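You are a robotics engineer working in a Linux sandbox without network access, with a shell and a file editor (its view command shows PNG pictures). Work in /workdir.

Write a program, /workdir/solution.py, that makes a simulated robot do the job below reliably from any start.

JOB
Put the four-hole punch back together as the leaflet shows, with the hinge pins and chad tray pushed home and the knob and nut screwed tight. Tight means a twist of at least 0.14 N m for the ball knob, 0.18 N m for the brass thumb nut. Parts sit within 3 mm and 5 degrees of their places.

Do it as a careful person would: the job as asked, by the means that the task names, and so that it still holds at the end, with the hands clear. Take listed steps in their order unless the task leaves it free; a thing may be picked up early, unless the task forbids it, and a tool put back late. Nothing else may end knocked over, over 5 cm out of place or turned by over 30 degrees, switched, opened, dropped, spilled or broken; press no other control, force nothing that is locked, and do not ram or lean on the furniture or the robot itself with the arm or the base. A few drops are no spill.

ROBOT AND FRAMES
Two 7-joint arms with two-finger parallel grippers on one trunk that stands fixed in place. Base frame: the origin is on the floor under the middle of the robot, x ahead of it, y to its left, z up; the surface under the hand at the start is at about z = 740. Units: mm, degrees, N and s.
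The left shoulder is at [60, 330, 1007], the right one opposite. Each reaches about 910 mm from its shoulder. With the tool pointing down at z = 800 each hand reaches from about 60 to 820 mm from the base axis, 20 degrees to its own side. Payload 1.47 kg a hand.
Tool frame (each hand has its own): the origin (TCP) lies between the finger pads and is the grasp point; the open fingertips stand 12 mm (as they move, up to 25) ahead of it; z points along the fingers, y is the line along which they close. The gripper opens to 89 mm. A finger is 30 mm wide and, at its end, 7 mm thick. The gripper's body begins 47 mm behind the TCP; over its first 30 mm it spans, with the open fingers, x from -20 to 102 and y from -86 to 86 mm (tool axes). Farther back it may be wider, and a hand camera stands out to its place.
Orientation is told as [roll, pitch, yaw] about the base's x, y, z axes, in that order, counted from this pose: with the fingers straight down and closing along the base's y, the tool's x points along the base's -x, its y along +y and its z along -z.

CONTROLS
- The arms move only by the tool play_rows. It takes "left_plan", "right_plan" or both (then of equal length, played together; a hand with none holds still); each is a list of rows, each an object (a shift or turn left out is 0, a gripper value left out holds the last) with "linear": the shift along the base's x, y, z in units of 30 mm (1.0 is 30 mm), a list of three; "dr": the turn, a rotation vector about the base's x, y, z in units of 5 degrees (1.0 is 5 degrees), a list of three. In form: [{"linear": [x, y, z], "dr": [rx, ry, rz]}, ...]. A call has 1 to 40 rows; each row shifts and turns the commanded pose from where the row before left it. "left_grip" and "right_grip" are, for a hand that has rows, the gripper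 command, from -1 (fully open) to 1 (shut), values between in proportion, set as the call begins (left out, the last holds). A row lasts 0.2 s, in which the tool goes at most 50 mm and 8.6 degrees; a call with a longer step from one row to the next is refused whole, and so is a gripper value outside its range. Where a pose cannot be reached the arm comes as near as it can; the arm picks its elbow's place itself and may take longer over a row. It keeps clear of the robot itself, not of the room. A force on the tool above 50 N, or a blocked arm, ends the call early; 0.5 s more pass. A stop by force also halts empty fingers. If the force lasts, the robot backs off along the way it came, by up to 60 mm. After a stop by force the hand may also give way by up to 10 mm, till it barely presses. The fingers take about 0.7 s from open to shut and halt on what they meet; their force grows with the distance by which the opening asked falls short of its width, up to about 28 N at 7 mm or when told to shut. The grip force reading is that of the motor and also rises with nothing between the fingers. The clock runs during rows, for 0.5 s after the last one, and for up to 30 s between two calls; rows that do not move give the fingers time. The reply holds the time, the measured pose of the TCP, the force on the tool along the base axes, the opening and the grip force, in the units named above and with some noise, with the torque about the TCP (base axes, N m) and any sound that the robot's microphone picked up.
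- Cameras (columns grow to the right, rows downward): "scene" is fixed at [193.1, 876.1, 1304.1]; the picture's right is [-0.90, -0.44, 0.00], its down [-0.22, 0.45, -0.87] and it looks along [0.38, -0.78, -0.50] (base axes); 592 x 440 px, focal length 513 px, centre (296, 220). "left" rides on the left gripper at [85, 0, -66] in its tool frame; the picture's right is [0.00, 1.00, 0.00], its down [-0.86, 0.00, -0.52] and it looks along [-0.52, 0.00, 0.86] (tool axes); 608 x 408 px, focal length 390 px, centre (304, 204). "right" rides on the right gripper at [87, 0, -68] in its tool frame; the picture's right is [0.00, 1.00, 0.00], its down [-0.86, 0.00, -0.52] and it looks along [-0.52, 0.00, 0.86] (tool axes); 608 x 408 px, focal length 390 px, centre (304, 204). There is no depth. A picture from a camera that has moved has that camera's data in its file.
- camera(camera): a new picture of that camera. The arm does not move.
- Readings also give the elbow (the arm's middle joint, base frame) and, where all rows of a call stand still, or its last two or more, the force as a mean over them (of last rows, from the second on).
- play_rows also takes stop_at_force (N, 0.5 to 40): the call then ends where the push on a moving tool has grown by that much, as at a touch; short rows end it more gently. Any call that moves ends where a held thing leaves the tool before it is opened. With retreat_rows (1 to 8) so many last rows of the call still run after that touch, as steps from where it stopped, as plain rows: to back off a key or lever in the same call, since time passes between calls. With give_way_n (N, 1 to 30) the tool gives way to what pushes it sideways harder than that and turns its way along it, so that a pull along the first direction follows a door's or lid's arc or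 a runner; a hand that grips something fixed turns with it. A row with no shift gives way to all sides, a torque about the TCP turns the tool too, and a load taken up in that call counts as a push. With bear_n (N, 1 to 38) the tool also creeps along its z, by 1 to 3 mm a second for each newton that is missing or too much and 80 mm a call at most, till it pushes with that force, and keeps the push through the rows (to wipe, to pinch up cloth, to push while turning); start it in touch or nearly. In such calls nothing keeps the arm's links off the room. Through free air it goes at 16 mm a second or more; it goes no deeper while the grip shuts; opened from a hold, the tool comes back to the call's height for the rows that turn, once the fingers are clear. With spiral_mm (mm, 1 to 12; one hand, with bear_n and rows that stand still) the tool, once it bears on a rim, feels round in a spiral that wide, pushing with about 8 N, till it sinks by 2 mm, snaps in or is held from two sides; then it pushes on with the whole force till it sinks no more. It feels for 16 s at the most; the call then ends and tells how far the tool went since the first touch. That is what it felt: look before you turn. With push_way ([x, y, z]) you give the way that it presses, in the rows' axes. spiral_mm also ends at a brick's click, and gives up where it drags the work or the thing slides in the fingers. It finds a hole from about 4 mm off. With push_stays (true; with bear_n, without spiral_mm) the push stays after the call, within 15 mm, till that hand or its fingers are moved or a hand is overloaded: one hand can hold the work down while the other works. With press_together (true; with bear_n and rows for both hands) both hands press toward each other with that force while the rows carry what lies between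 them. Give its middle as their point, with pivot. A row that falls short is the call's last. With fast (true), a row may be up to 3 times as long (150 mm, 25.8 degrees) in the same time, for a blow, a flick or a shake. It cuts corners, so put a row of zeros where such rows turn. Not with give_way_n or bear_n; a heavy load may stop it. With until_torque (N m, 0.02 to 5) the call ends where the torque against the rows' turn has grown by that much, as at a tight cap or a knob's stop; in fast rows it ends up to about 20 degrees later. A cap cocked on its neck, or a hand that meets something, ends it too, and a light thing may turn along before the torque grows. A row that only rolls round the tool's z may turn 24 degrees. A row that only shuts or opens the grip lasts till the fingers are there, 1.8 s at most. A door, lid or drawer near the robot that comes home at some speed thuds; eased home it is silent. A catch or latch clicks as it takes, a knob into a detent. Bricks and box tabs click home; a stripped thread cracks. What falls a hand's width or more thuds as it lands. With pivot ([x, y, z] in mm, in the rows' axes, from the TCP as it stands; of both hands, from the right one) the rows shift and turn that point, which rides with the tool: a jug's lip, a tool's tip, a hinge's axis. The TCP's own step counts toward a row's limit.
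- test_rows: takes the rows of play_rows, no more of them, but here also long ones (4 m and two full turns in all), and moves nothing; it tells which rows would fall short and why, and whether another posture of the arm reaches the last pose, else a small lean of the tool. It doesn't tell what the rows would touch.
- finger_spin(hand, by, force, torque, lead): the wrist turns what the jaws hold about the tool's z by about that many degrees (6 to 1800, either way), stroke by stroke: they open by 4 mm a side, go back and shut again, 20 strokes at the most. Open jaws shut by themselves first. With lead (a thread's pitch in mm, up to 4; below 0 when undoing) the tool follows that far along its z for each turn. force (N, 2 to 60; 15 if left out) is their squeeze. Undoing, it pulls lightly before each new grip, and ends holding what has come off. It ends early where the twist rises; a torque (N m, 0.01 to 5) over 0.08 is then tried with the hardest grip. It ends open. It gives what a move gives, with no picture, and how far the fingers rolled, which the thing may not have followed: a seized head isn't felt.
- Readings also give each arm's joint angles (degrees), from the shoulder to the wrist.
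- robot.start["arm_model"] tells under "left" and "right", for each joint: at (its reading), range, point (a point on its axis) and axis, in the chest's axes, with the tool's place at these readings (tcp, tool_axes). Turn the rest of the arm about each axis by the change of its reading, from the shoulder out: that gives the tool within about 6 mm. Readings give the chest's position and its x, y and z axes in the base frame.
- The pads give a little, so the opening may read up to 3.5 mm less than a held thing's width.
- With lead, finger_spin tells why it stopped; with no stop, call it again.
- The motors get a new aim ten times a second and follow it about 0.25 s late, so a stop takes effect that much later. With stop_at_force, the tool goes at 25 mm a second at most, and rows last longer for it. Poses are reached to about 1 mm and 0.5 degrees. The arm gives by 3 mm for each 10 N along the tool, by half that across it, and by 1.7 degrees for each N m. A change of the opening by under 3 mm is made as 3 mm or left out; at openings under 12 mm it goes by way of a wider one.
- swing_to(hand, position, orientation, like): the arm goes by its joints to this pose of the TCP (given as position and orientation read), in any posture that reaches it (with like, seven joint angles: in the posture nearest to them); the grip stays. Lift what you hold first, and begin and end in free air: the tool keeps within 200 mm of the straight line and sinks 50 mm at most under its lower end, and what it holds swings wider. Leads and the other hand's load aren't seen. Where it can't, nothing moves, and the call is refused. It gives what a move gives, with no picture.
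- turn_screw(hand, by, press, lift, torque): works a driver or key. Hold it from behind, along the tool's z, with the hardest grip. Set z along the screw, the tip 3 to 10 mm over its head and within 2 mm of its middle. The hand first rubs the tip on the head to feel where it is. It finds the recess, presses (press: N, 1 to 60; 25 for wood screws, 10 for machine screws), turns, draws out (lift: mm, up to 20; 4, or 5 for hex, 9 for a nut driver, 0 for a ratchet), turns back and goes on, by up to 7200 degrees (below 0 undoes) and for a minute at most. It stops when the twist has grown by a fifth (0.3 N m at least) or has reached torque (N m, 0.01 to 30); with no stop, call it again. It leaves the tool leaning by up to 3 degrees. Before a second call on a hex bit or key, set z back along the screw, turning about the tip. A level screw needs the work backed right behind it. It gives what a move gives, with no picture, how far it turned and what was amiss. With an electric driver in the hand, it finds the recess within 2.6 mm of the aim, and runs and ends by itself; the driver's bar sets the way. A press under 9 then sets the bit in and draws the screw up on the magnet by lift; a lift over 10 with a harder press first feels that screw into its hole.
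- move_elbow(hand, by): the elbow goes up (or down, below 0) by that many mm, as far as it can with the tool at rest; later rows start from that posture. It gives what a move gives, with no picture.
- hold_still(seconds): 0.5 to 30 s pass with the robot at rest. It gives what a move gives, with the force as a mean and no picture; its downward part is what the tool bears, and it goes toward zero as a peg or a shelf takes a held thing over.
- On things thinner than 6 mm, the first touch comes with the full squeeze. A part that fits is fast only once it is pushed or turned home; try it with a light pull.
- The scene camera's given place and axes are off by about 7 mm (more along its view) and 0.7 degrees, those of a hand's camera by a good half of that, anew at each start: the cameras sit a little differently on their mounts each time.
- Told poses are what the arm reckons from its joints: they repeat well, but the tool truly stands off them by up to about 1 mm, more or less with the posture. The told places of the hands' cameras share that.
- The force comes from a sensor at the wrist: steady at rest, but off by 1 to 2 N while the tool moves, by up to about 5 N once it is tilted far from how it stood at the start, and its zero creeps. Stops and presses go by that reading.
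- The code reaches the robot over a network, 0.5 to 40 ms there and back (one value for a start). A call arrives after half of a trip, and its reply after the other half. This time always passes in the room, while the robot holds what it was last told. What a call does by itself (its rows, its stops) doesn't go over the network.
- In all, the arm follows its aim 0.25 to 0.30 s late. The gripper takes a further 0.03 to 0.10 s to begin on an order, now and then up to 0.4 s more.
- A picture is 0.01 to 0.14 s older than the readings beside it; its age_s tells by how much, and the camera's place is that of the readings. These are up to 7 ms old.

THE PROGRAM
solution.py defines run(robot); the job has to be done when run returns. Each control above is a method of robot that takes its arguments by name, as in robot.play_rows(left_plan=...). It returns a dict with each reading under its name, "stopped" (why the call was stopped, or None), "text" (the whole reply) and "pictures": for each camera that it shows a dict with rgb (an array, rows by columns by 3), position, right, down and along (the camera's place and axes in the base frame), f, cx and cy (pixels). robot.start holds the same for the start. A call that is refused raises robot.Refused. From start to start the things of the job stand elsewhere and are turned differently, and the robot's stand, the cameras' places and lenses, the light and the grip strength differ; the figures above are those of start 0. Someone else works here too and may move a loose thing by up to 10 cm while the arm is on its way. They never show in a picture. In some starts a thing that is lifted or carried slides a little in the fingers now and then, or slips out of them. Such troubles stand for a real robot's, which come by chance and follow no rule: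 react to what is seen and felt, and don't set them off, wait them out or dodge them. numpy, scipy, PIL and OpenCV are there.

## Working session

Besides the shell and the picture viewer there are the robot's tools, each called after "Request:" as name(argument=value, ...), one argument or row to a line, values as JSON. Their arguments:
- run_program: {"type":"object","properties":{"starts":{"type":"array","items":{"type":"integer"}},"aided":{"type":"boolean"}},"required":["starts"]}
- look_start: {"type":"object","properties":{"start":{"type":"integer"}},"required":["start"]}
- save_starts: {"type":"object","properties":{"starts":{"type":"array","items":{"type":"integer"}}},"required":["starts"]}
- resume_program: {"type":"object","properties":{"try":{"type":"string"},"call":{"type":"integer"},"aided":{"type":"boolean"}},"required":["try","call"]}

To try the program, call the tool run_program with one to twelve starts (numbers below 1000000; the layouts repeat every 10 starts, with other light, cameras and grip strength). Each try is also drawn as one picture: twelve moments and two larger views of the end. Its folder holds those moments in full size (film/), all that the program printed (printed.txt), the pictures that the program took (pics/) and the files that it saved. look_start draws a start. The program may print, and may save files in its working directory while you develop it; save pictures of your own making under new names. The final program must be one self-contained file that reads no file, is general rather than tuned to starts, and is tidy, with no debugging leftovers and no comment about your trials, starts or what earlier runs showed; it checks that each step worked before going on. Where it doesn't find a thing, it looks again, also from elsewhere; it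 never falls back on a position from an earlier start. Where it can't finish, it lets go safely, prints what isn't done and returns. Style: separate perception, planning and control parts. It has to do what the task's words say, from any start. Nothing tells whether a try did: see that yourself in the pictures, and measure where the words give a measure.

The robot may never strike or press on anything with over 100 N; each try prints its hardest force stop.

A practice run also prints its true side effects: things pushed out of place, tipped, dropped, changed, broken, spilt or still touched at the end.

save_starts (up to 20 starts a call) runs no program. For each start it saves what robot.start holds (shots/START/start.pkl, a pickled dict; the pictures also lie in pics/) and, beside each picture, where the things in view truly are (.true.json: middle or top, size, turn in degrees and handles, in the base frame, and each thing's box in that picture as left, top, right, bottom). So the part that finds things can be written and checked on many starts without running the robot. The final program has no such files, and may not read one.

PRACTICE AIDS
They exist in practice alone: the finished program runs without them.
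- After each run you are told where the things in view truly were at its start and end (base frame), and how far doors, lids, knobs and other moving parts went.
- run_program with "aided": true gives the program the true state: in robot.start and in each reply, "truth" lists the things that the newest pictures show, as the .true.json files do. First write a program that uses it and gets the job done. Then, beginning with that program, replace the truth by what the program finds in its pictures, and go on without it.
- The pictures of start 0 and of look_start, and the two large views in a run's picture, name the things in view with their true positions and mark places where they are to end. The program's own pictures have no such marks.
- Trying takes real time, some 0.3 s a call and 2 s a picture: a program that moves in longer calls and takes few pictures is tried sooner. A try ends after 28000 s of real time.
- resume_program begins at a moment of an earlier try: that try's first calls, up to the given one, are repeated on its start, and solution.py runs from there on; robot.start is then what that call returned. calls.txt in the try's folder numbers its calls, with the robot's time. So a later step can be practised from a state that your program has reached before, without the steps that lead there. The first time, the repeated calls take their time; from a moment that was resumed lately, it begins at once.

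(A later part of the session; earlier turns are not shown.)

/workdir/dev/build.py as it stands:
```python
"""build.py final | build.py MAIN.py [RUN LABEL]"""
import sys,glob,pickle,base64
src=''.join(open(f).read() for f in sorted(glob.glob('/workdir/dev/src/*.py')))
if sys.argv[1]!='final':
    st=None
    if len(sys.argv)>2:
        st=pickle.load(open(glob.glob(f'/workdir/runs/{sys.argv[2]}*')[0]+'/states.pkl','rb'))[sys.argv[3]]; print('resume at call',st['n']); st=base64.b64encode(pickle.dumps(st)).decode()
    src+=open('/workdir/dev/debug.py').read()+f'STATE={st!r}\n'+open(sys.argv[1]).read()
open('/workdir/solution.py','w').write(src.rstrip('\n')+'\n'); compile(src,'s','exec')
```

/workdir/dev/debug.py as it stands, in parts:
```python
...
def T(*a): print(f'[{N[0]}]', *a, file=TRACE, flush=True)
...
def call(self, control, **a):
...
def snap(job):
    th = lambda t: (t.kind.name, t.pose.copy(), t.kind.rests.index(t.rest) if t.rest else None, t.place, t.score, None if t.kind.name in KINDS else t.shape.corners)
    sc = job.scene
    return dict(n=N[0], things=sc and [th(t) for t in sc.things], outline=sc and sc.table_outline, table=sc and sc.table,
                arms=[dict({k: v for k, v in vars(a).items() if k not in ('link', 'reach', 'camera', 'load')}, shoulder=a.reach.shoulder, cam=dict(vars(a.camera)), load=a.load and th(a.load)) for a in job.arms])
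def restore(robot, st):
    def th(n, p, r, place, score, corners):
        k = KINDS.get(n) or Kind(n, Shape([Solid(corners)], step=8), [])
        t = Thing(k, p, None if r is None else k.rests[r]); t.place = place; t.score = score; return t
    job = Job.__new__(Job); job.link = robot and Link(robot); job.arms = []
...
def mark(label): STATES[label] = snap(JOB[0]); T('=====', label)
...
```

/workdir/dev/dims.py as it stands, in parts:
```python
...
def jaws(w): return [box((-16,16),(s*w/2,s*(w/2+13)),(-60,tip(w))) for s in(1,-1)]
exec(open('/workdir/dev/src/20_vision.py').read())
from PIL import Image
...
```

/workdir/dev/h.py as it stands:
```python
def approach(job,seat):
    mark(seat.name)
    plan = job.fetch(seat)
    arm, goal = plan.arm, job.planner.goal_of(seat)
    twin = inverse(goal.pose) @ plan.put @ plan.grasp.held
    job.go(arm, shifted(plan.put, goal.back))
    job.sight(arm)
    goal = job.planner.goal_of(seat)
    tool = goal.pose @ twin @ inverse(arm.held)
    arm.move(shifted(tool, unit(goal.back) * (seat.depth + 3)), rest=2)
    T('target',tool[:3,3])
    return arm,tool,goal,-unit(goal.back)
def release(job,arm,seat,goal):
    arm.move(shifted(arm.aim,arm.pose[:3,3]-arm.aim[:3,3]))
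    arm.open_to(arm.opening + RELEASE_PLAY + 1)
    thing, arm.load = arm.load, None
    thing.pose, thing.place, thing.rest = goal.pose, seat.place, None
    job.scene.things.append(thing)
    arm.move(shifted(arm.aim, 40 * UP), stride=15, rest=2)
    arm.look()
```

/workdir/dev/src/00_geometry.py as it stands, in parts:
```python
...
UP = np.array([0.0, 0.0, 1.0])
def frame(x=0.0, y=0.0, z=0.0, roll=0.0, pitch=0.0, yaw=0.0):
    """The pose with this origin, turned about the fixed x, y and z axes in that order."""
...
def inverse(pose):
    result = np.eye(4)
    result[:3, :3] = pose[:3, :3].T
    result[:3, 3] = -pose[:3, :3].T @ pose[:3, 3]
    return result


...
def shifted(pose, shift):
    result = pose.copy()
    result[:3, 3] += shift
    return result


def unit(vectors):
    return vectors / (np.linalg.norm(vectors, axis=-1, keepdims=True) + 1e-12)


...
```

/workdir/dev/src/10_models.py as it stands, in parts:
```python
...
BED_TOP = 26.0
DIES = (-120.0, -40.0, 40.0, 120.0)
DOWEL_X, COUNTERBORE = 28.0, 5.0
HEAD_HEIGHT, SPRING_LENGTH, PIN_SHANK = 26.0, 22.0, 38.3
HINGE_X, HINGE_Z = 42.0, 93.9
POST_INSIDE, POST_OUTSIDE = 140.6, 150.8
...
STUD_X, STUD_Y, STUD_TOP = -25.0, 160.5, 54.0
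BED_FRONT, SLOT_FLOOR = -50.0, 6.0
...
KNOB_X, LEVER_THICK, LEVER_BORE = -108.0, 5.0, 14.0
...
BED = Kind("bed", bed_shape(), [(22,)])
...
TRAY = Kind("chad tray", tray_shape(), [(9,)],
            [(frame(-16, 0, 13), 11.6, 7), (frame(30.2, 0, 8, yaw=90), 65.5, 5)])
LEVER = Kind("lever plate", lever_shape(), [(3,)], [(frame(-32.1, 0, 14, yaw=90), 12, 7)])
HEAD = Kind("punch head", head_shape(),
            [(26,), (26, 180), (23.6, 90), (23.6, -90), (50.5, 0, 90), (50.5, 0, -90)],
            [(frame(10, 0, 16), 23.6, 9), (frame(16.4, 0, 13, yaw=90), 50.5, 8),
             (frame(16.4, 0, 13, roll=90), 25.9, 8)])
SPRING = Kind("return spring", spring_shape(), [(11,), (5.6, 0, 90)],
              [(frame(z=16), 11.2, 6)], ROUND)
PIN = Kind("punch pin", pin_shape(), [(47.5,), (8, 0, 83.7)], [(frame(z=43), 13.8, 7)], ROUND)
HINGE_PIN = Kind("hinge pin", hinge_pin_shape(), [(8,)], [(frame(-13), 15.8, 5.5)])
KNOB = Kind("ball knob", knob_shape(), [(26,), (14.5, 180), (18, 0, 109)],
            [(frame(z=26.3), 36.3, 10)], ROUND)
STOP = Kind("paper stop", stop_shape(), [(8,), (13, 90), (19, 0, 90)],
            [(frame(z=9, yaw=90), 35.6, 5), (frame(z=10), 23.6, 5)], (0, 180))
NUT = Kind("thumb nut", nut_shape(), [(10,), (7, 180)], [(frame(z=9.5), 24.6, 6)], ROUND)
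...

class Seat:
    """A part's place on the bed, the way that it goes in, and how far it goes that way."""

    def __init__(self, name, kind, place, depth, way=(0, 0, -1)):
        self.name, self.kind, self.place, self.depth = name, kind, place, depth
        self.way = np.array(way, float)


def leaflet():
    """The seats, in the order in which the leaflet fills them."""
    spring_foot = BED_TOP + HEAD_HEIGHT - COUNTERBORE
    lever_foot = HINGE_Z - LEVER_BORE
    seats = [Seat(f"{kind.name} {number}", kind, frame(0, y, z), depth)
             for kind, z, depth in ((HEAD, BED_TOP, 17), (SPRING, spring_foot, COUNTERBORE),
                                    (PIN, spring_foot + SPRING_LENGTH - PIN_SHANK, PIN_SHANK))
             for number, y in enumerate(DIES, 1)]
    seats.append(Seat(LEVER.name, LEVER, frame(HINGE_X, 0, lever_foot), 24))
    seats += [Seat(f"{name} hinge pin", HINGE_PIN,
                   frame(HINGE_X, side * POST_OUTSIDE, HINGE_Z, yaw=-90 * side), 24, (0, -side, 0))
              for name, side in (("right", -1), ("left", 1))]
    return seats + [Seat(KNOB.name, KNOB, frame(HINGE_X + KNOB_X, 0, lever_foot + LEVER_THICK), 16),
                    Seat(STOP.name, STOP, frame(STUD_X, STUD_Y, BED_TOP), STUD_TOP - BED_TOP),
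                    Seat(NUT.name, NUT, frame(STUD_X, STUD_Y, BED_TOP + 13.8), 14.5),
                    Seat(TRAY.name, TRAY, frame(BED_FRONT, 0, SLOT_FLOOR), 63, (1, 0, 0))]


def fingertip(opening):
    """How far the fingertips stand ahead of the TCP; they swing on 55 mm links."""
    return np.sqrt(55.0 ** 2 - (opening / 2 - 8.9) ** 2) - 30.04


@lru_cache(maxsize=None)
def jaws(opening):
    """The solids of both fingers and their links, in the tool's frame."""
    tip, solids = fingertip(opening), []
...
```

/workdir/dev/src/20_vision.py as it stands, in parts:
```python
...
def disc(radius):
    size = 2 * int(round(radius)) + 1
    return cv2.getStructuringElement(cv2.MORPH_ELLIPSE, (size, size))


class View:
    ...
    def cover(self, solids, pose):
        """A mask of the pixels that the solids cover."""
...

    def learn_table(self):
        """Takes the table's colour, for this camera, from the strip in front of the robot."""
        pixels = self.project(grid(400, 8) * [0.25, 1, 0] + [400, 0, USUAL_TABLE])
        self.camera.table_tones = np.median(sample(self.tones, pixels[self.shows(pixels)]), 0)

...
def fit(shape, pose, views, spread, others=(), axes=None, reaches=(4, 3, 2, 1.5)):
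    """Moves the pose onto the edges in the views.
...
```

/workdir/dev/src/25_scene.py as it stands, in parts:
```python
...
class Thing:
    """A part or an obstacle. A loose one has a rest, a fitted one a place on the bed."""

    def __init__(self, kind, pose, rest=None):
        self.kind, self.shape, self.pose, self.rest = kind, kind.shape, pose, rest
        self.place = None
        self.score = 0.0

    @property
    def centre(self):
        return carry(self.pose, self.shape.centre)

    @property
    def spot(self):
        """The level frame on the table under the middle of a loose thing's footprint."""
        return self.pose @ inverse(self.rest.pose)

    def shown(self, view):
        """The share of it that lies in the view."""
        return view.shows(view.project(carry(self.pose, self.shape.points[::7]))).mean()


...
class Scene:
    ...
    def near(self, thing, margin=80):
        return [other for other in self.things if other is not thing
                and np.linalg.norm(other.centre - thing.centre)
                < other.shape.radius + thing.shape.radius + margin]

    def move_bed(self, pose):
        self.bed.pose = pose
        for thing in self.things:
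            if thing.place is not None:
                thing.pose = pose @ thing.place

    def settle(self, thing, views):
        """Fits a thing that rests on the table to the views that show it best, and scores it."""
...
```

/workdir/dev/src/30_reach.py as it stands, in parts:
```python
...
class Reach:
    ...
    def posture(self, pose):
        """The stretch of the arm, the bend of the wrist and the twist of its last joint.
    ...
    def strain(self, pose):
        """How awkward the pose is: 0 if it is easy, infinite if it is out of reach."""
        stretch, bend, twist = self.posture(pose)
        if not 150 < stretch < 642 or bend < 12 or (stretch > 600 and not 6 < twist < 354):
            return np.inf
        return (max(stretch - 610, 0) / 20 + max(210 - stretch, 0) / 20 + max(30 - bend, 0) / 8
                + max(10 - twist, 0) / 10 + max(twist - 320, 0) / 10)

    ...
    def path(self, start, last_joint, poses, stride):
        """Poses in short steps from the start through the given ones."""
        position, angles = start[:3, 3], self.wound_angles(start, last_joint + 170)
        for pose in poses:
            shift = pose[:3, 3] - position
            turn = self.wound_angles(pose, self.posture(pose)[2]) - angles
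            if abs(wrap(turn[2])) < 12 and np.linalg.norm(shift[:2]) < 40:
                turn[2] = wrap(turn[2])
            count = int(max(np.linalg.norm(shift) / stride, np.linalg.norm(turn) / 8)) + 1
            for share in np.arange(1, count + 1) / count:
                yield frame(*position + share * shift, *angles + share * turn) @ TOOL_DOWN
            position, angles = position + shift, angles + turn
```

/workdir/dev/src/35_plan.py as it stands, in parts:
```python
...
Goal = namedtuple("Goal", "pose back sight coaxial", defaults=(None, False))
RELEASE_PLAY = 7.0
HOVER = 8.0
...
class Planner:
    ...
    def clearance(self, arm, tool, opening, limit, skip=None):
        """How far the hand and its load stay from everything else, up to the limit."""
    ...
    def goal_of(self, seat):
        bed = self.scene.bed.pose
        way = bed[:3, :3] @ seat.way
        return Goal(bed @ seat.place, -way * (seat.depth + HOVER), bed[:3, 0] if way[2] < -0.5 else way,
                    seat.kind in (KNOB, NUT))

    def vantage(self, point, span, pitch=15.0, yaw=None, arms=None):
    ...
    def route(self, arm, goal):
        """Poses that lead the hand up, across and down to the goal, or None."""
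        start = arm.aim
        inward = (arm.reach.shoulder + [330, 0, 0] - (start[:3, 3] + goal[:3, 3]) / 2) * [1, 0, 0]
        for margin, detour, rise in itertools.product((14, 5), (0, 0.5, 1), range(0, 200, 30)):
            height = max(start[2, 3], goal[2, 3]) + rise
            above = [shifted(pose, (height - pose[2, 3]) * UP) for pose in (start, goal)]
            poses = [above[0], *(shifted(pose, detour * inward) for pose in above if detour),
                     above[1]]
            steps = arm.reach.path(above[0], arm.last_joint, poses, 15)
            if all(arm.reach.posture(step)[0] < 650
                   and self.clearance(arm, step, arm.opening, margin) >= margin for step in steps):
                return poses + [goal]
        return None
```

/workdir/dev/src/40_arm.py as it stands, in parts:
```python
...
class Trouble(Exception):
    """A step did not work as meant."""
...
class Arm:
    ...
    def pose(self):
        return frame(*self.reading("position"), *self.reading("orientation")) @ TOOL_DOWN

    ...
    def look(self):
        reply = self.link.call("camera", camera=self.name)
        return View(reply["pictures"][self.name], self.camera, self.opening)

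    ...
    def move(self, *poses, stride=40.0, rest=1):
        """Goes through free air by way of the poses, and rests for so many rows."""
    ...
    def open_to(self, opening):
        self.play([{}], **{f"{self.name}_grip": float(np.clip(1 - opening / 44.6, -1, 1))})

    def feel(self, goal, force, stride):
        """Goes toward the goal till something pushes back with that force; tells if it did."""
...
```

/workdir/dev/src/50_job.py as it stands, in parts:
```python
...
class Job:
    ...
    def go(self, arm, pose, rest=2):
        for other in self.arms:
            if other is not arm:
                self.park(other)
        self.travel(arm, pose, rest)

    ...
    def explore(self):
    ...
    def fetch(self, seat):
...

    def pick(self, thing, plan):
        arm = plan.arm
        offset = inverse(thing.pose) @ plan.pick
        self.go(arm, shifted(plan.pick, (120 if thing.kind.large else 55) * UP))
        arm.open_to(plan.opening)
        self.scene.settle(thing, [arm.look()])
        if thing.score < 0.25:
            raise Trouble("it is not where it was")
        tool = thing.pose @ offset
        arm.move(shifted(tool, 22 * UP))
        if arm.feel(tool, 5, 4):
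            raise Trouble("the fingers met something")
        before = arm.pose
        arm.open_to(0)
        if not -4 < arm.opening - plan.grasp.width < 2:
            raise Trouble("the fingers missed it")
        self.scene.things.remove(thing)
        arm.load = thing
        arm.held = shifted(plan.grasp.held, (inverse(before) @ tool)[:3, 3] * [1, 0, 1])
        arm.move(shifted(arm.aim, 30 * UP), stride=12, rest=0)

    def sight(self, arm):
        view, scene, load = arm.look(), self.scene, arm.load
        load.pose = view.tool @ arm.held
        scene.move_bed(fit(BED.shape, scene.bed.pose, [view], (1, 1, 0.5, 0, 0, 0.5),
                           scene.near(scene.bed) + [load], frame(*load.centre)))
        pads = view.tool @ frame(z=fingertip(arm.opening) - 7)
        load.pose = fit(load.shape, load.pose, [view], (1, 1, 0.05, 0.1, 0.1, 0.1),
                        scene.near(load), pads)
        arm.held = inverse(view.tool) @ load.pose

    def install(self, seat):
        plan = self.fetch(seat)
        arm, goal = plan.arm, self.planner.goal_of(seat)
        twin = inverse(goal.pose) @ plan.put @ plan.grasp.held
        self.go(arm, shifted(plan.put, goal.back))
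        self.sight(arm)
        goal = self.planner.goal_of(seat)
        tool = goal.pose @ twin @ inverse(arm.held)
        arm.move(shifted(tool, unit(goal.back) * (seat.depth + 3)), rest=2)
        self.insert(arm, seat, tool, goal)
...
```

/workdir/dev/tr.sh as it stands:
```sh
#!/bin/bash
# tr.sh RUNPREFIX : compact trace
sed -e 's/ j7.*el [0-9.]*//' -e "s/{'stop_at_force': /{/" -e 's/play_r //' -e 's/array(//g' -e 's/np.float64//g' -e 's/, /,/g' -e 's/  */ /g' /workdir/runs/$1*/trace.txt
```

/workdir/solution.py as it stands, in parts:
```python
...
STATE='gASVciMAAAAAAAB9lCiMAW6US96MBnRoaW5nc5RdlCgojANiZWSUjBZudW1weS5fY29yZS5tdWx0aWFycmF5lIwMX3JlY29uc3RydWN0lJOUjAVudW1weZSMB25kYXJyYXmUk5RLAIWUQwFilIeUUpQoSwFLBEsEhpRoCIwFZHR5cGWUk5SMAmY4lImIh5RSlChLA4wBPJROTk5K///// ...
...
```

```bash
cd /workdir/dev; ./tr.sh 012 | sed -n '12,20p;29,40p;48,70p' | cut -c1-250; python mont.py -r -g .7 -s .5 -c 4 $(ls ../runs/012_start61/pics/*.png | tail -7 | sed -n '1p;3p;4p;7p')
```

```text
[232] 369.4 l 3 [547.0,-76.1,880.5] [-0.2,-0.1,89.0] F [-0.4,0.2,-4.3] M [-0.02,-0.06,0.01] w 12.0 28.3 
[232] target [546.64 -75.6 853.83]
[233] 370.4 l 2 [544.1,-75.4,880.1] [-0.2,-0.1,89.0] F [-0.3,0.3,-4.3] M [-0.03,-0.04,0.0] w 12.0 27.6 
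[234] 373.9 l 25 {8} [544.9,-74.7,868.1] [-0.2,0.7,88.9] F [-0.6,2.2,-3.2] M [-0.07,-0.09,0.03] w 12.0 27.9 {'stopped': 'stopped in row 15 (left hand): touch'}
[235] 374.9 l 2 [544.7,-75.5,869.8] [0.1,0.4,88.9] F [-0.6,1.4,-3.5] M [-0.11,-0.06,-0.02] w 12.0 27.6 
[236] 377.6 l 11 {4} [550.4,-75.3,869.3] [0.1,0.3,88.9] F [-0.8,1.2,-2.9] M [-0.17,-0.08,-0.04] w 12.0 27.8 
[237] 379.1 l 7 {4} [550.2,-74.8,869.1] [0.1,0.2,88.9] F [-0.6,1.8,-3.2] M [-0.1,-0.08,-0.01] w 12.0 27.4 {'stopped': 'stopped in row 5 (left hand): touch'}
[238] 380.0 l 2 [550.3,-75.1,869.2] [0.1,0.3,88.9] F [-0.6,1.1,-3.6] M [-0.16,-0.11,0.03] w 12.0 27.5 
[239] 381.0 l 1 {'left_grip': 0.55} [550.4,-75.2,869.3] [0.1,0.3,88.9] F [-0.3,0.2,-0.2] M [-0.04,-0.03,0.01] w 19.6 0.1 
[247] 399.6 r 6 {5} [302.0,-124.3,769.1] [0.1,0.0,102.3] F [0.2,0.5,0.2] M [-0.06,0.02,-0.01] w 31.6 0.1 
[248] 400.8 r 1 {'right_grip': 1.0} [302.1,-124.8,768.9] [0.1,0.0,102.2] F [0.3,0.3,0.1] M [-0.04,0.05,-0.01] w 15.6 27.6 
[249] 401.9 r 3 [301.8,-124.2,799.2] [0.2,0.0,102.2] F [-0.1,0.2,-0.1] M [-0.01,-0.01,-0.01] w 15.6 27.6 
[250] 405.5 r 14 [575.0,-283.7,855.0] [0.0,-0.2,89.0] F [0.0,-0.3,0.0] M [0.07,0.0,0.0] w 15.6 27.7 
[251] sight bed [ 0.86 1.06 -0.13 0. 0. -0.13] held [-0.6 0.05 -0.01] [ 0.01 -0.02 -0. ]
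[252] 406.7 r 3 [575.0,-278.1,855.2] [0.0,-0.2,89.0] F [-0.2,0.0,0.0] M [0.02,-0.03,0.0] w 15.6 27.9 
[252] target [ 575.38 -251.08 855.01]
[253] 411.2 r 26 {10} [574.9,-264.0,854.7] [0.2,0.2,88.8] F [-0.4,-0.5,-0.3] M [0.02,-0.01,0.01] w 15.6 28.1 {'stopped': 'stopped in row 20 (right hand): touch'}
[254] 412.7 r 5 {'bear_n': 15,'push_way': [0.02,1.0,0.0]} [575.1,-263.7,854.5] [0.3,0.5,88.5] F [-5.0,-15.3,3.3] M [-0.2,0.12,0.21] w 15.6 27.5 
[255] 413.7 r 2 [575.1,-263.7,854.4] [0.3,0.5,88.5] F [-5.0,-15.4,3.1] M [-0.17,0.1,0.2] w 15.6 28.0 
[256] 414.6 r 2 [575.1,-263.7,854.4] [0.3,0.5,88.5] F [-5.3,-15.3,2.9] M [-0.18,0.04,0.2] w 15.6 28.0 
[257] 416.0 r 1 {'right_grip': 0.47} [575.1,-263.7,854.5] [0.3,0.5,88.6] F [-0.1,0.3,-0.3] M [-0.02,-0.01,0.0] w 23.6 0.0 
[264] 427.3 r 6 {5} [341.4,-4.0,769.7] [-0.1,0.1,-108.8] F [0.1,0.3,0.3] M [-0.01,0.01,0.0] w 31.6 0.1 
[265] 428.2 r 1 {'right_grip': 1.0} [341.4,-4.0,769.7] [-0.1,0.1,-108.8] F [-0.1,-0.1,0.1] M [0.01,-0.01,-0.01] w 15.6 27.5 
[266] 429.4 r 3 [341.4,-4.8,800.2] [-0.1,0.1,-108.8] F [0.1,0.1,-0.1] M [0.0,0.01,0.0] w 15.6 28.1 
[267] 432.7 r 13 [583.0,130.6,855.4] [0.3,-0.1,-91.1] F [-0.1,0.0,-0.4] M [0.02,-0.01,0.0] w 15.6 27.7 
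[268] sight bed [ 0.31 0.03 -0.46 0. 0. 0.09] held [-1.05 0.05 -0.02] [ 0. -0.01 -0.01]
[269] 433.9 r 3 [583.2,127.5,854.8] [0.2,-0.1,-91.1] F [0.2,0.0,0.0] M [0.03,0.03,0.0] w 15.6 27.9 
[269] target [582.39 100.3 855.14]
[270] 438.5 r 26 {10} [582.5,111.0,855.5] [-0.2,0.5,-91.0] F [-1.9,1.4,-0.4] M [0.08,0.02,-0.09] w 15.6 27.7 {'stopped': 'stopped in row 20 (right hand): touch'}
[271] 440.0 r 5 {'bear_n': 15,'push_way': [-0.02,-1.0,0.0]} [581.3,110.8,856.2] [0.2,1.2,-90.6] F [3.8,16.0,-3.5] M [0.39,-0.02,0.13] w 15.6 27.9 
[272] 440.9 r 2 [581.3,110.8,856.2] [0.2,1.2,-90.6] F [3.7,15.9,-3.4] M [0.41,-0.03,0.14] w 15.6 27.9 
[273] 441.9 r 2 [581.3,110.8,856.2] [0.2,1.2,-90.7] F [3.6,15.9,-3.6] M [0.39,-0.05,0.13] w 15.6 28.0 
[274] 443.7 r 1 {'right_grip': 0.47} [581.8,110.7,856.2] [0.2,1.2,-90.7] F [-0.1,0.4,0.0] M [-0.04,0.0,-0.01] w 23.6 0.1 
[275] 445.2 r 5 [582.6,102.7,894.8] [0.0,-0.2,-91.2] F [0.1,-0.1,0.0] M [0.03,0.01,0.0] w 23.6 0.0 
[276] ===== ball knob
[276] transfer ball knob [ 288.27 -168.47 762.56] 0.1s ('left',(0.5),[ 0. , 0. ,-45.11]),[ 0. , 0. ,-16.07]),[ 0. , 0. ,40.48]))
```

View /workdir/pics/m.png

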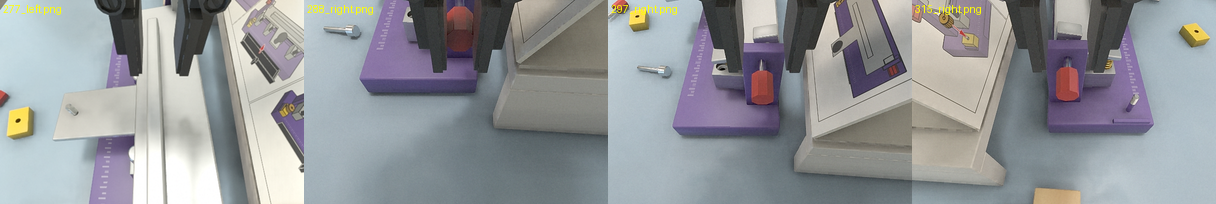

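```bash
cd /workdir/dev; cp h.py m3.py; cat >> m3.py <<'E'
def main(job):
    S=leaflet(); B=job.scene.bed.pose[:3,:3]
    for i in (0,1,5,9):
        seat=S[i]
        arm,tool,goal,way=approach(job,seat)
        top={HEAD:18.5,SPRING:6.5,PIN:17.5}[seat.kind]; low={HEAD:6,SPRING:-6,PIN:5}[seat.kind]
        free=arm.force; good=[]; c=np.zeros(3)
        for ax in (0,1):
            out=[]; good=[]
            for d in np.arange(-2.1,2.2,.7):
                t=shifted(tool,c+d*B[:,ax])
                arm.move(shifted(t,top*UP),stride=4)
                p0=B.T@(arm.pose[:3,3]-tool[:3,3])
                arm.feel(shifted(t,low*UP),5,1.2)
                p=B.T@(arm.pose[:3,3]-tool[:3,3]); f=B.T@(arm.force-free)
                out.append('%.1f:%.1f>%.1f z%.1f f%.1f'%(d,p0[ax],p[ax],p[2],f[ax]))
                if p[2]<top-5: good.append(d)
                arm.move(shifted(t,top*UP),stride=4,rest=0)
            print(seat.name,arm.name,'xy'[ax],' | '.join(out))
            if good: c+=np.mean(good)*B[:,ax]
        t=shifted(tool,c); arm.move(shifted(t,top*UP)); arm.feel(shifted(t,-10*UP),6,1.2); print('short',arm.pose[2,3]-tool[2,3])
        release(job,arm,seat,goal)
E
python build.py m3.py 009 'punch head 1'
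```

```text
resume at call 38
```

Request:
resume_program(
  try="009_start61",
  call=38,
  aided=true,
)

```text
start 61: the program ran to its end; ended at 394 s after 233 calls; force stops 0; side effects: none; picture: runs/013_start61/film.png
truly, at the start (base frame, mm): punch bed middle [542.0, -76.0, 795.0], turned -91.0 degrees; punch head middle [431.0, -129.0, 755.0], turned -34.0 degrees; return spring middle [680.0, 228.0, 753.0], turned -112.0 degrees; punch pin middle [462.0, 428.0, 766.0], turned -75.0 degrees; punch head middle [353.0, -167.0, 755.0], turned 165.0 degrees; return spring middle [514.0, 313.0, 753.0], turned -92.0 degrees; punch pin middle [445.0, 1.0, 766.0], turned -131.0 degrees; punch head middle [473.0, -478.0, 755.0], turned 144.0 degrees; return spring middle [743.0, 349.0, 753.0], turned -5.0 degrees; punch pin middle [372.0, 43.0, 766.0], turned 168.0 degrees; punch head middle [564.0, -353.0, 755.0], turned -83.0 degrees; return spring middle [685.0, 294.0, 753.0], turned -140.0 degrees; punch pin middle [527.0, 167.0, 766.0], turned -122.0 degrees; punch lever plate middle [362.0, 228.0, 754.0], turned -89.0 degrees; hinge pin middle [333.0, -29.0, 750.0], turned -19.0 degrees; hinge pin middle [296.0, -99.0, 750.0], turned 12.0 degrees
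truly, at the end (base frame, mm): punch bed middle [542.0, -76.0, 795.0], turned -91.0 degrees; punch head middle [431.0, -129.0, 755.0], turned -34.0 degrees; return spring middle [536.0, -78.0, 774.0], turned 132.0 degrees; punch pin middle [462.0, 428.0, 766.0], turned -75.0 degrees; punch head middle [353.0, -167.0, 755.0], turned 165.0 degrees; return spring middle [514.0, 313.0, 753.0], turned -92.0 degrees; punch pin middle [535.0, -79.0, 774.0], turned -48.0 degrees; punch head middle [549.0, -196.0, 781.0], turned -91.0 degrees; return spring middle [743.0, 349.0, 753.0], turned -5.0 degrees; punch pin middle [372.0, 43.0, 766.0], turned 168.0 degrees; punch head middle [552.0, -116.0, 781.0], turned -92.0 degrees; return spring middle [685.0, 294.0, 753.0], turned -140.0 degrees; punch pin middle [527.0, 167.0, 766.0], turned -122.0 degrees; punch lever plate middle [362.0, 228.0, 754.0], turned -89.0 degrees; hinge pin middle [333.0, -29.0, 750.0], turned -19.0 degrees; hinge pin middle [296.0, -99.0, 750.0], turned 12.0 degrees
punch head 1 right x -2.1:-1.0>-0.5 z8.6 f3.7 | -1.4:-0.9>-0.6 z7.2 f2.0 | -0.7:-0.7>-0.4 z6.7 f-0.2 | -0.0:-0.4>-0.2 z6.8 f-0.1 | 0.7:0.7>0.4 z15.4 f-1.6 | 1.4:0.7>0.6 z15.8 f-1.1 | 2.1:2.4>3.0 z16.9 f-0.1
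punch head 1 right y -2.1:-1.7>-1.9 z16.5 f-0.1 | -1.4:-1.1>-0.1 z6.8 f1.7 | -0.7:-1.0>-0.2 z6.4 f2.0 | -0.0:-0.7>-0.0 z6.6 f1.4 | 0.7:0.5>0.1 z7.2 f-1.8 | 1.4:0.9>0.6 z6.9 f-2.0 | 2.1:1.9>2.3 z16.7 f-0.1
short -0.4331840260737181
punch head 2 right x -2.1:-1.8>-0.8 z14.6 f3.5 | -1.4:-2.0>-0.2 z12.2 f1.9 | -0.7:-1.0>-0.5 z5.8 f0.4 | -0.0:-0.5>-0.4 z6.6 f-0.2 | 0.7:0.9>0.3 z15.3 f-1.1 | 1.4:1.3>0.8 z16.2 f0.0 | 2.1:1.7>2.2 z16.6 f-0.4
punch head 2 right y -2.1:-1.4>-0.2 z15.1 f3.3 | -1.4:-1.1>-0.1 z7.2 f3.1 | -0.7:-1.7>-0.3 z7.3 f2.8 | -0.0:-0.4>-0.2 z6.3 f0.5 | 0.7:-0.3>0.5 z6.2 f0.3 | 1.4:1.2>0.8 z14.4 f-0.2 | 2.1:1.7>2.4 z16.5 f-0.3
short -0.402931579300116
return spring 2 right x -2.1:-2.2>-2.1 z-1.4 f0.4 | -1.4:-2.5>-1.4 z-1.1 f0.2 | -0.7:-1.5>-0.9 z-1.1 f-0.1 | -0.0:0.4>0.0 z3.8 f0.2 | 0.7:0.2>0.0 z3.7 f-0.0 | 1.4:1.9>2.0 z3.6 f-0.4 | 2.1:1.8>2.0 z3.8 f0.1
return spring 2 right y -2.1:-2.0>-1.4 z3.6 f0.1 | -1.4:-1.6>-1.5 z-1.3 f0.4 | -0.7:-1.5>-0.6 z-1.5 f0.2 | -0.0:0.3>0.3 z-1.2 f0.3 | 0.7:0.0>0.4 z-1.3 f0.6 | 1.4:2.1>2.2 z3.6 f0.2 | 2.1:1.8>2.0 z3.6 f0.1
short -1.6696145312665749
punch pin 2 right x -2.1:-1.9>-1.6 z15.5 f0.3 | -1.4:-1.7>-0.7 z5.5 f0.9 | -0.7:-1.6>-0.9 z5.3 f0.2 | -0.0:-0.2>0.1 z6.1 f0.3 | 0.7:0.1>0.2 z4.9 f0.2 | 1.4:0.7>0.8 z5.3 f-1.7 | 2.1:1.9>1.4 z4.9 f-1.2
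punch pin 2 right y -2.1:-1.7>-1.9 z15.3 f0.0 | -1.4:-1.8>-1.5 z15.2 f0.1 | -0.7:-0.8>-0.6 z15.3 f0.0 | -0.0:-0.1>0.3 z15.0 f-0.2 | 0.7:0.5>0.5 z15.0 f-0.3 | 1.4:1.3>1.6 z14.4 f-0.4 | 2.1:1.8>2.3 z14.8 f-0.4
short 14.431059489759718
```

```bash
cd /workdir/dev
python - <<'E'
p='src/10_models.py'; s=open(p).read()
a=s.index('class Seat:'); b=s.index('def fingertip(')
s=s[:a]+'''class Seat:
    """A part's place, on the bed or on the part in another seat, and how deep it goes in."""

    def __init__(self, name, kind, place, depth, way=(0, 0, -1), base=None):
        self.name, self.kind, self.place, self.depth = name, kind, place, depth
        self.way, self.base = np.array(way, float), base


def leaflet():
    """The seats, in the order in which the leaflet fills them."""
    spring_foot = HEAD_HEIGHT - COUNTERBORE
    heads = [Seat(f"{HEAD.name} {number}", HEAD, frame(0, y, BED_TOP), 17)
             for number, y in enumerate(DIES, 1)]
    seats = heads + [Seat(f"{kind.name} {number}", kind, frame(z=z), depth, base=head.name)
                     for kind, z, depth in (
                         (SPRING, spring_foot, COUNTERBORE),
                         (PIN, spring_foot + SPRING_LENGTH - PIN_SHANK, PIN_SHANK))
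                     for number, head in enumerate(heads, 1)]
    seats.append(Seat(LEVER.name, LEVER, frame(HINGE_X, 0, HINGE_Z - LEVER_BORE), 25))
    seats += [Seat(f"{name} hinge pin", HINGE_PIN,
                   frame(HINGE_X, side * POST_OUTSIDE, HINGE_Z, yaw=-90 * side), 24, (0, -side, 0))
              for name, side in (("right", -1), ("left", 1))]
    return seats + [Seat(KNOB.name, KNOB, frame(KNOB_X, 0, LEVER_THICK), 17, base=LEVER.name),
                    Seat(STOP.name, STOP, frame(STUD_X, STUD_Y, BED_TOP), STUD_TOP - BED_TOP),
                    Seat(NUT.name, NUT, frame(STUD_X, STUD_Y, BED_TOP + 14), 14),
                    Seat(TRAY.name, TRAY, frame(BED_FRONT, 0, SLOT_FLOOR), 63, (1, 0, 0))]


# For parts that carry others: the pivot about which they have play, and how much they have.
PLAY = {HEAD: (frame(DOWEL_X), (0.2, 0.2, 0.05, 0, 0, 3)),
        LEVER: (frame(z=LEVER_BORE), (0.4, 1, 0.2, 0, 2, 0.1))}


'''+s[b:]
open(p,'w').write(s)

p='src/25_scene.py'; s=open(p).read()
s=s.replace('''A loose one has a rest, a fitted one a place on the bed."""''','''A loose one has a rest, a fitted one the name of its seat."""''')
s=s.replace("        self.place = None\n","        self.seat = None\n")
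s=s.replace('''        self.bed.pose = pose
        for thing in self.things:
            if thing.place is not None:
                thing.pose = pose @ thing.place
''','''        change = pose @ inverse(self.bed.pose)
        for thing in self.things:
            if thing.seat or thing is self.bed:
                thing.pose = change @ thing.pose

    def fitted(self, seat_name):
        """The part in that seat, or None."""
        return next((thing for thing in self.things if thing.seat == seat_name), None)

    def pose_of(self, seat):
        return (self.fitted(seat.base) if seat.base else self.bed).pose @ seat.place
''')
open(p,'w').write(s)

p='src/35_plan.py'; s=open(p).read()
s=s.replace('''        return Goal(bed @ seat.place, -way * (seat.depth + HOVER), bed[:3, 0] if way[2] < -0.5 else way,
                    seat.kind in (KNOB, NUT))
''','''        return Goal(self.scene.pose_of(seat), -way * (seat.depth + HOVER),
                    bed[:3, 0] if way[2] < -0.5 else way, seat.kind in (KNOB, NUT))

    def overlook(self, arm, tool, point):
        """A pose near the given one, turned alike, whose camera looks steeply down at the point."""
        for share, rise in itertools.product((1, 0.6, 0), (0, 20, 40, 65)):
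            eye = shifted(tool, rise * UP) @ arm.camera.mount
            ray = eye[:3, :3] @ [0, -0.3, 1]
            spot = eye[:3, 3] + ray * (point[2] - eye[2, 3]) / ray[2]
            pose = shifted(tool, rise * UP + share * (point - spot))
            if arm.reach.strain(pose) < np.inf and self.clearance(arm, pose, arm.opening, 8) >= 8:
                return pose
        return tool
''')
open(p,'w').write(s)

p='src/50_job.py'; s=open(p).read()
a=s.index('    def pick(')
s=s[:a]+'''    def pick(self, thing, plan):
        arm = plan.arm
        offset = inverse(thing.pose) @ plan.pick
        arm.open_to(plan.opening)
        above = shifted(plan.pick, (120 if thing.kind.large else 55) * UP)
        self.go(arm, self.planner.overlook(arm, above, thing.centre))
        self.scene.settle(thing, [arm.look()])
        if thing.score < 0.25:
            raise Trouble("it is not where it was")
        tool = thing.pose @ offset
        self.go(arm, shifted(tool, 25 * UP), rest=0)
        if arm.feel(tool, 5, 4):
            raise Trouble("the fingers met something")
        before = arm.pose
        arm.open_to(0)
        if not -4 < arm.opening - plan.grasp.width < 2:
            raise Trouble("the fingers missed it")
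        self.scene.things.remove(thing)
        arm.load = thing
        arm.held = shifted(plan.grasp.held, (inverse(before) @ tool)[:3, 3] * [1, 0, 1])
        arm.move(shifted(arm.aim, 30 * UP), stride=12, rest=0)

    def sight(self, arm, seat, views):
        scene, load = self.scene, arm.load
        load.pose = views[-1].tool @ arm.held
        pads = views[-1].tool @ frame(z=fingertip(arm.opening) - 7)
        load.pose = fit(load.shape, load.pose, views[-1:], (0.1, 0.3, 0.6, 0.1, 0.2, 0.1),
                        scene.near(load), pads)
        arm.held = inverse(views[-1].tool) @ load.pose
        for view in views:
            view.mask_load(load.shape, arm.held)
        scene.move_bed(fit(BED.shape, scene.bed.pose, views, (1, 1, 1, 0, 0, 0.2),
                           scene.near(scene.bed), frame(*load.centre)))
        if seat.base:
            base = scene.fitted(seat.base)
            pivot, play = PLAY[base.kind]
            base.pose = fit(base.shape, base.pose, views, play, scene.near(base), base.pose @ pivot)

    def install(self, seat):
        plan = self.fetch(seat)
        arm, goal = plan.arm, self.planner.goal_of(seat)
        twin = inverse(goal.pose) @ plan.put @ plan.grasp.held
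        hover, views = shifted(plan.put, goal.back), []
        for pose in (self.planner.overlook(arm, hover, goal.pose[:3, 3] + goal.back / 2), hover):
            self.go(arm, pose)
            views.append(arm.look())
        self.sight(arm, seat, views)
        goal = self.planner.goal_of(seat)
        tool = goal.pose @ twin @ inverse(arm.held)
        way = -unit(goal.back)
        {LEVER: self.lay_lever, KNOB: self.screw, NUT: self.screw}.get(seat.kind, self.insert)(
            arm, tool, way, seat.depth)
        self.release(arm, seat)

    def insert(self, arm, tool, way, depth):
        across = np.cross(way, tool[:3, 1])
        search = [across * a + tool[:3, 1] * b for a, b in SEARCH]
        offset, short, free = np.zeros(3), depth, None
        while search:
            arm.move(shifted(tool, offset - (short + 3) * way))
            free = arm.force if free is None else free
            arm.feel(shifted(tool, offset + 12 * way), 6, 1.4)
            short = (tool[:3, 3] - arm.pose[:3, 3]) @ way
            push = np.cross(way, np.cross(arm.force - free, way))
            print(arm.load.kind.name, offset, round(short, 1), push, (inverse(tool) @ arm.pose)[:2, 3])
            if short < 2.5:
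                return
            if np.linalg.norm(push) > 1:
                offset = offset + 0.8 * unit(push)
                search.pop()
            else:
                offset = search.pop(0)
        raise Trouble("it does not go in")

    def lay_lever(self, arm, tool, way, depth):
        back, left = self.scene.bed.pose[:3, :2].T
        arm.move(shifted(tool, (depth + 3) * UP - 2.5 * back))
        arm.feel(shifted(arm.aim, 9 * way), 4, 1.2)
        ends = []
        for side in (1, -1):
            arm.feel(shifted(arm.aim, 8 * side * left), 2.5, 1)
            ends.append((arm.pose[:3, 3] - tool[:3, 3]) @ left)
        print("lever ends", ends)
        tool = shifted(tool, np.mean(ends) * left)
        arm.move(shifted(tool, (depth - 4) * UP - 2.5 * back))
        arm.feel(shifted(tool, 10 * way - 2.5 * back), 5, 1.4)
        print("lever short", arm.pose[2, 3] - tool[2, 3])
        arm.move(shifted(arm.aim, 1.5 * UP))
        arm.feel(shifted(arm.aim, 9 * back), 3, 0.8)
        arm.feel(shifted(arm.aim, 10 * way), 5, 1)
        print("lever end", arm.pose[:3, 3] - tool[:3, 3])

    def screw(self, arm, tool, way, depth):
        arm.move(shifted(tool, -(depth + 3) * way))
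        arm.feel(tool, 3, 0.8)
        print("touch", arm.pose[:3, 3] - tool[:3, 3])
        for _ in range(3):
            reply = self.link.call("finger_spin", hand=arm.name, by=1800, force=15, torque=0.25, lead=1.0)
            print("spun", arm.pose[:3, 3] - tool[:3, 3])
            arm.look()
            if reply["stopped"]:
                break
        arm.aim = arm.pose

    def release(self, arm, seat):
        arm.open_to(arm.opening + RELEASE_PLAY + 1)
        thing, arm.load = arm.load, None
        thing.pose, thing.seat, thing.rest = self.scene.pose_of(seat), seat.name, None
        self.scene.things.append(thing)
        arm.move(shifted(arm.aim, 40 * UP), stride=15, rest=2)
        arm.look()


SEARCH = [(1.2, 0), (-1.2, 0), (0, 1.2), (0, -1.2), (2.4, 0), (-2.4, 0)]
'''
open(p,'w').write(s)
p='debug.py'; s=open(p).read()
s=s.replace("t.place, t.score, None","t.seat, t.score, None").replace("t.place = place;","t.seat = place;")
open(p,'w').write(s)
E
cat > m1.py <<'E'
def main(job):
    if not STATE: job.explore()
    for seat in leaflet():
        if not job.scene.fitted(seat.name): job.install(seat)
    mark('end')
E
python build.py m1.py 009 'punch head 1'
```

```text
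resume at call 38
```

Request:
resume_program(
  try="009_start61",
  call=38,
  aided=true,
)

```text
start 61: the program ran to its end; ended at 74 s after 12 calls; force stops 0; side effects: big punch head2 is still touched; picture: runs/014_start61/film.png
truly, at the start (base frame, mm): punch bed middle [542.0, -76.0, 795.0], turned -91.0 degrees; punch head middle [431.0, -129.0, 755.0], turned -34.0 degrees; return spring middle [680.0, 228.0, 753.0], turned -112.0 degrees; punch pin middle [462.0, 428.0, 766.0], turned -75.0 degrees; punch head middle [353.0, -167.0, 755.0], turned 165.0 degrees; return spring middle [514.0, 313.0, 753.0], turned -92.0 degrees; punch pin middle [445.0, 1.0, 766.0], turned -131.0 degrees; punch head middle [473.0, -478.0, 755.0], turned 144.0 degrees; return spring middle [743.0, 349.0, 753.0], turned -5.0 degrees; punch pin middle [372.0, 43.0, 766.0], turned 168.0 degrees; punch head middle [564.0, -353.0, 755.0], turned -83.0 degrees; return spring middle [685.0, 294.0, 753.0], turned -140.0 degrees; punch pin middle [527.0, 167.0, 766.0], turned -122.0 degrees; punch lever plate middle [362.0, 228.0, 754.0], turned -89.0 degrees; hinge pin middle [333.0, -29.0, 750.0], turned -19.0 degrees; hinge pin middle [296.0, -99.0, 750.0], turned 12.0 degrees
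truly, at the end (base frame, mm): punch bed middle [542.0, -76.0, 795.0], turned -91.0 degrees; punch head middle [431.0, -129.0, 755.0], turned -34.0 degrees; return spring middle [680.0, 228.0, 753.0], turned -112.0 degrees; punch pin middle [462.0, 428.0, 766.0], turned -75.0 degrees; punch head middle [353.0, -167.0, 755.0], turned 165.0 degrees; return spring middle [514.0, 313.0, 753.0], turned -92.0 degrees; punch pin middle [445.0, 1.0, 766.0], turned -131.0 degrees; punch head middle [550.0, -196.0, 806.0], turned -91.0 degrees; return spring middle [743.0, 349.0, 753.0], turned -5.0 degrees; punch pin middle [372.0, 43.0, 766.0], turned 168.0 degrees; punch head middle [564.0, -353.0, 755.0], turned -83.0 degrees; return spring middle [685.0, 294.0, 753.0], turned -140.0 degrees; punch pin middle [527.0, 167.0, 766.0], turned -122.0 degrees; punch lever plate middle [362.0, 228.0, 754.0], turned -89.0 degrees; hinge pin middle [333.0, -29.0, 750.0], turned -19.0 degrees; hinge pin middle [296.0, -99.0, 750.0], turned 12.0 degrees
6, in run
    main(JOB[0])
    ~~~~^^^^^^^^
  File "solution.py", line 1544, in main
    if not job.scene.fitted(seat.name): job.install(seat)
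                                        ~~~~~~~~~~~^^^^^^
  File "solution.py", line 1522, in g
    x = before and before(self, *a, **k); t = time.process_time(); r = f(self, *a, **k)
                                                                       ~^^^^^^^^^^^^^^^
  File "solution.py", line 1413, in install
    self.sight(arm, seat, views)
    ~~~~~~~~~~^^^^^^^^^^^^^^^^^^
  File "solution.py", line 1522, in g
    x = before and before(self, *a, **k); t = time.process_time(); r = f(self, *a, **k)
                                                                       ~^^^^^^^^^^^^^^^
  File "solution.py", line 1397, in sight
    view.mask_load(load.shape, arm.held)
    ^^^^^^^^^^^^^^
AttributeError: 'View' object has no attribute 'mask_load'
```

```bash
cd /workdir/dev; python - <<'E'
p='src/20_vision.py'; s=open(p).read()
s=s.replace('''    def learn_table(self):''','''    def mask_load(self, shape, held):
        """Leaves out, from now on, the pixels that the part in the fingers covers."""
        self.clear = self.clear * (1 - cv2.dilate(self.cover(shape.solids, self.tool @ held), disc(4)))

    def learn_table(self):''')
open(p,'w').write(s)
E
python build.py m1.py 009 'punch head 1'; python -m pyflakes ../solution.py 2>&1 | head
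```

```text
resume at call 38
python3.13: No module named pyflakes
```

Request:
resume_program(
  try="009_start61",
  call=38,
  aided=true,
)

```text
start 61: the program ran to its end; ended at 172 s after 69 calls; force stops 0; side effects: none; picture: runs/015_start61/film.png
truly, at the start (base frame, mm): punch bed middle [542.0, -76.0, 795.0], turned -91.0 degrees; punch head middle [431.0, -129.0, 755.0], turned -34.0 degrees; return spring middle [680.0, 228.0, 753.0], turned -112.0 degrees; punch pin middle [462.0, 428.0, 766.0], turned -75.0 degrees; punch head middle [353.0, -167.0, 755.0], turned 165.0 degrees; return spring middle [514.0, 313.0, 753.0], turned -92.0 degrees; punch pin middle [445.0, 1.0, 766.0], turned -131.0 degrees; punch head middle [473.0, -478.0, 755.0], turned 144.0 degrees; return spring middle [743.0, 349.0, 753.0], turned -5.0 degrees; punch pin middle [372.0, 43.0, 766.0], turned 168.0 degrees; punch head middle [564.0, -353.0, 755.0], turned -83.0 degrees; return spring middle [685.0, 294.0, 753.0], turned -140.0 degrees; punch pin middle [527.0, 167.0, 766.0], turned -122.0 degrees; punch lever plate middle [362.0, 228.0, 754.0], turned -89.0 degrees; hinge pin middle [333.0, -29.0, 750.0], turned -19.0 degrees; hinge pin middle [296.0, -99.0, 750.0], turned 12.0 degrees
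truly, at the end (base frame, mm): punch bed middle [542.0, -76.0, 795.0], turned -91.0 degrees; punch head middle [555.0, 44.0, 781.0], turned -91.0 degrees; return spring middle [680.0, 228.0, 753.0], turned -112.0 degrees; punch pin middle [462.0, 428.0, 766.0], turned -75.0 degrees; punch head middle [554.0, -36.0, 781.0], turned -91.0 degrees; return spring middle [514.0, 313.0, 753.0], turned -92.0 degrees; punch pin middle [445.0, 1.0, 766.0], turned -131.0 degrees; punch head middle [550.0, -196.0, 781.0], turned -91.0 degrees; return spring middle [743.0, 349.0, 753.0], turned -5.0 degrees; punch pin middle [372.0, 43.0, 766.0], turned 168.0 degrees; punch head middle [552.0, -116.0, 781.0], turned -91.0 degrees; return spring middle [685.0, 294.0, 753.0], turned -140.0 degrees; punch pin middle [527.0, 167.0, 766.0], turned -122.0 degrees; punch lever plate middle [362.0, 228.0, 754.0], turned -89.0 degrees; hinge pin middle [333.0, -29.0, 750.0], turned -19.0 degrees; hinge pin middle [296.0, -99.0, 750.0], turned 12.0 degrees
punch head [0. 0. 0.] -0.5 [0.3 0.2 0. ] [-0.51  0.2 ]
punch head [0. 0. 0.] -0.3 [-0.1 -0.1 -0. ] [-0.33 -0.  ]
punch head [0. 0. 0.] 0.6 [-0.2 -0.2 -0. ] [-0.1   0.16]
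punch head [0. 0. 0.] -0.4 [-0.5 -0.6 -0. ] [-0.15  0.27]
eat.name): job.install(seat)
                                        ~~~~~~~~~~~^^^^^^
  File "solution.py", line 1526, in g
    x = before and before(self, *a, **k); t = time.process_time(); r = f(self, *a, **k)
                                                                       ~^^^^^^^^^^^^^^^
  File "solution.py", line 1410, in install
    plan = self.fetch(seat)
  File "solution.py", line 1368, in fetch
    self.pick(thing, plan)
    ~~~~~~~~~^^^^^^^^^^^^^
  File "solution.py", line 1376, in pick
    self.go(arm, self.planner.overlook(arm, above, thing.centre))
    ~~~~~~~^^^^^^^^^^^^^^^^^^^^^^^^^^^^^^^^^^^^^^^^^^^^^^^^^^^^^^
  File "solution.py", line 1305, in go
    self.travel(arm, pose, rest)
    ~~~~~~~~~~~^^^^^^^^^^^^^^^^^
  File "solution.py", line 1310, in travel
    raise Trouble(f"the {arm.name} hand has no clear way")
<run_path>.Trouble: the left hand has no clear way
```

```bash
cd /workdir/dev; python - <<'E'
p='src/35_plan.py'; s=open(p).read()
a=s.index('        for margin, detour, rise in'); 
s=s[:a]+'''        rises = (0, 12, 30, 55, 85, 120, 160, 200, 250)
        for margin, detour, rise in itertools.product((14, 5), (0, 0.5, 1), rises):
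            height = min(start[2, 3], goal[2, 3]) + rise
            above = [shifted(pose, max(height - pose[2, 3], 0) * UP) for pose in (start, goal)]
            poses = [above[0], *(shifted(pose, detour * inward) for pose in above if detour),
                     above[1]]
            steps = above + list(arm.reach.path(above[0], arm.last_joint, poses[1:], 15))
            if (all(arm.reach.posture(step)[0] < 650 for step in steps)
                    and all(self.clearance(arm, step, arm.opening, margin) >= margin
                            for step in steps)):
                return poses + [goal]
        return None


'''
open(p,'w').write(s)
p='src/30_reach.py'; s=open(p).read()
s=s.replace("count = int(max(np.linalg.norm(shift) / stride, np.linalg.norm(turn) / 8)) + 1","count = int(max(np.linalg.norm(shift) / stride, np.linalg.norm(turn) / 8) + 0.9999)")
open(p,'w').write(s)
p='src/40_arm.py'; s=open(p).read()
open(p,'w').write(s)
E
python build.py m1.py 015 'return spring 1'; ./tr.sh 015 | grep -E "settle|sight"
```

```text
resume at call 105
[42] settle punch head [ 0.58 -0.22 0. 0. 0. 0.06] 0.76
[50] sight bed [ 0.06 -0.39 0.21 0. 0. -0.01] held [-0. 0.01 -0.05] [ 0. -0.02 -0.02]
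[58] settle punch head [-0.01 -0.84 0. 0. 0. 0.32] 0.72
[66] sight bed [ 0.24 -0.14 -0. 0. 0. 0.02] held [-0.01 -0. -0.05] [-0.01 -0.03 -0.01]
[74] settle punch head [ 0.18 -0.39 0. 0. 0. 0.13] 0.7
[82] sight bed [ 0.39 0.1 -0.37 0. 0. 0.01] held [-0.01 0.03 -0.35] [-0. 0.01 -0.02]
[91] settle punch head [ 0.82 -0.04 0. 0. 0. 0.03] 0.7
[100] sight bed [-0.13 0.2 0.52 0. 0. -0.1 ] held [-0.01 -0. -0.06] [ 0. -0.04 -0.01]
```

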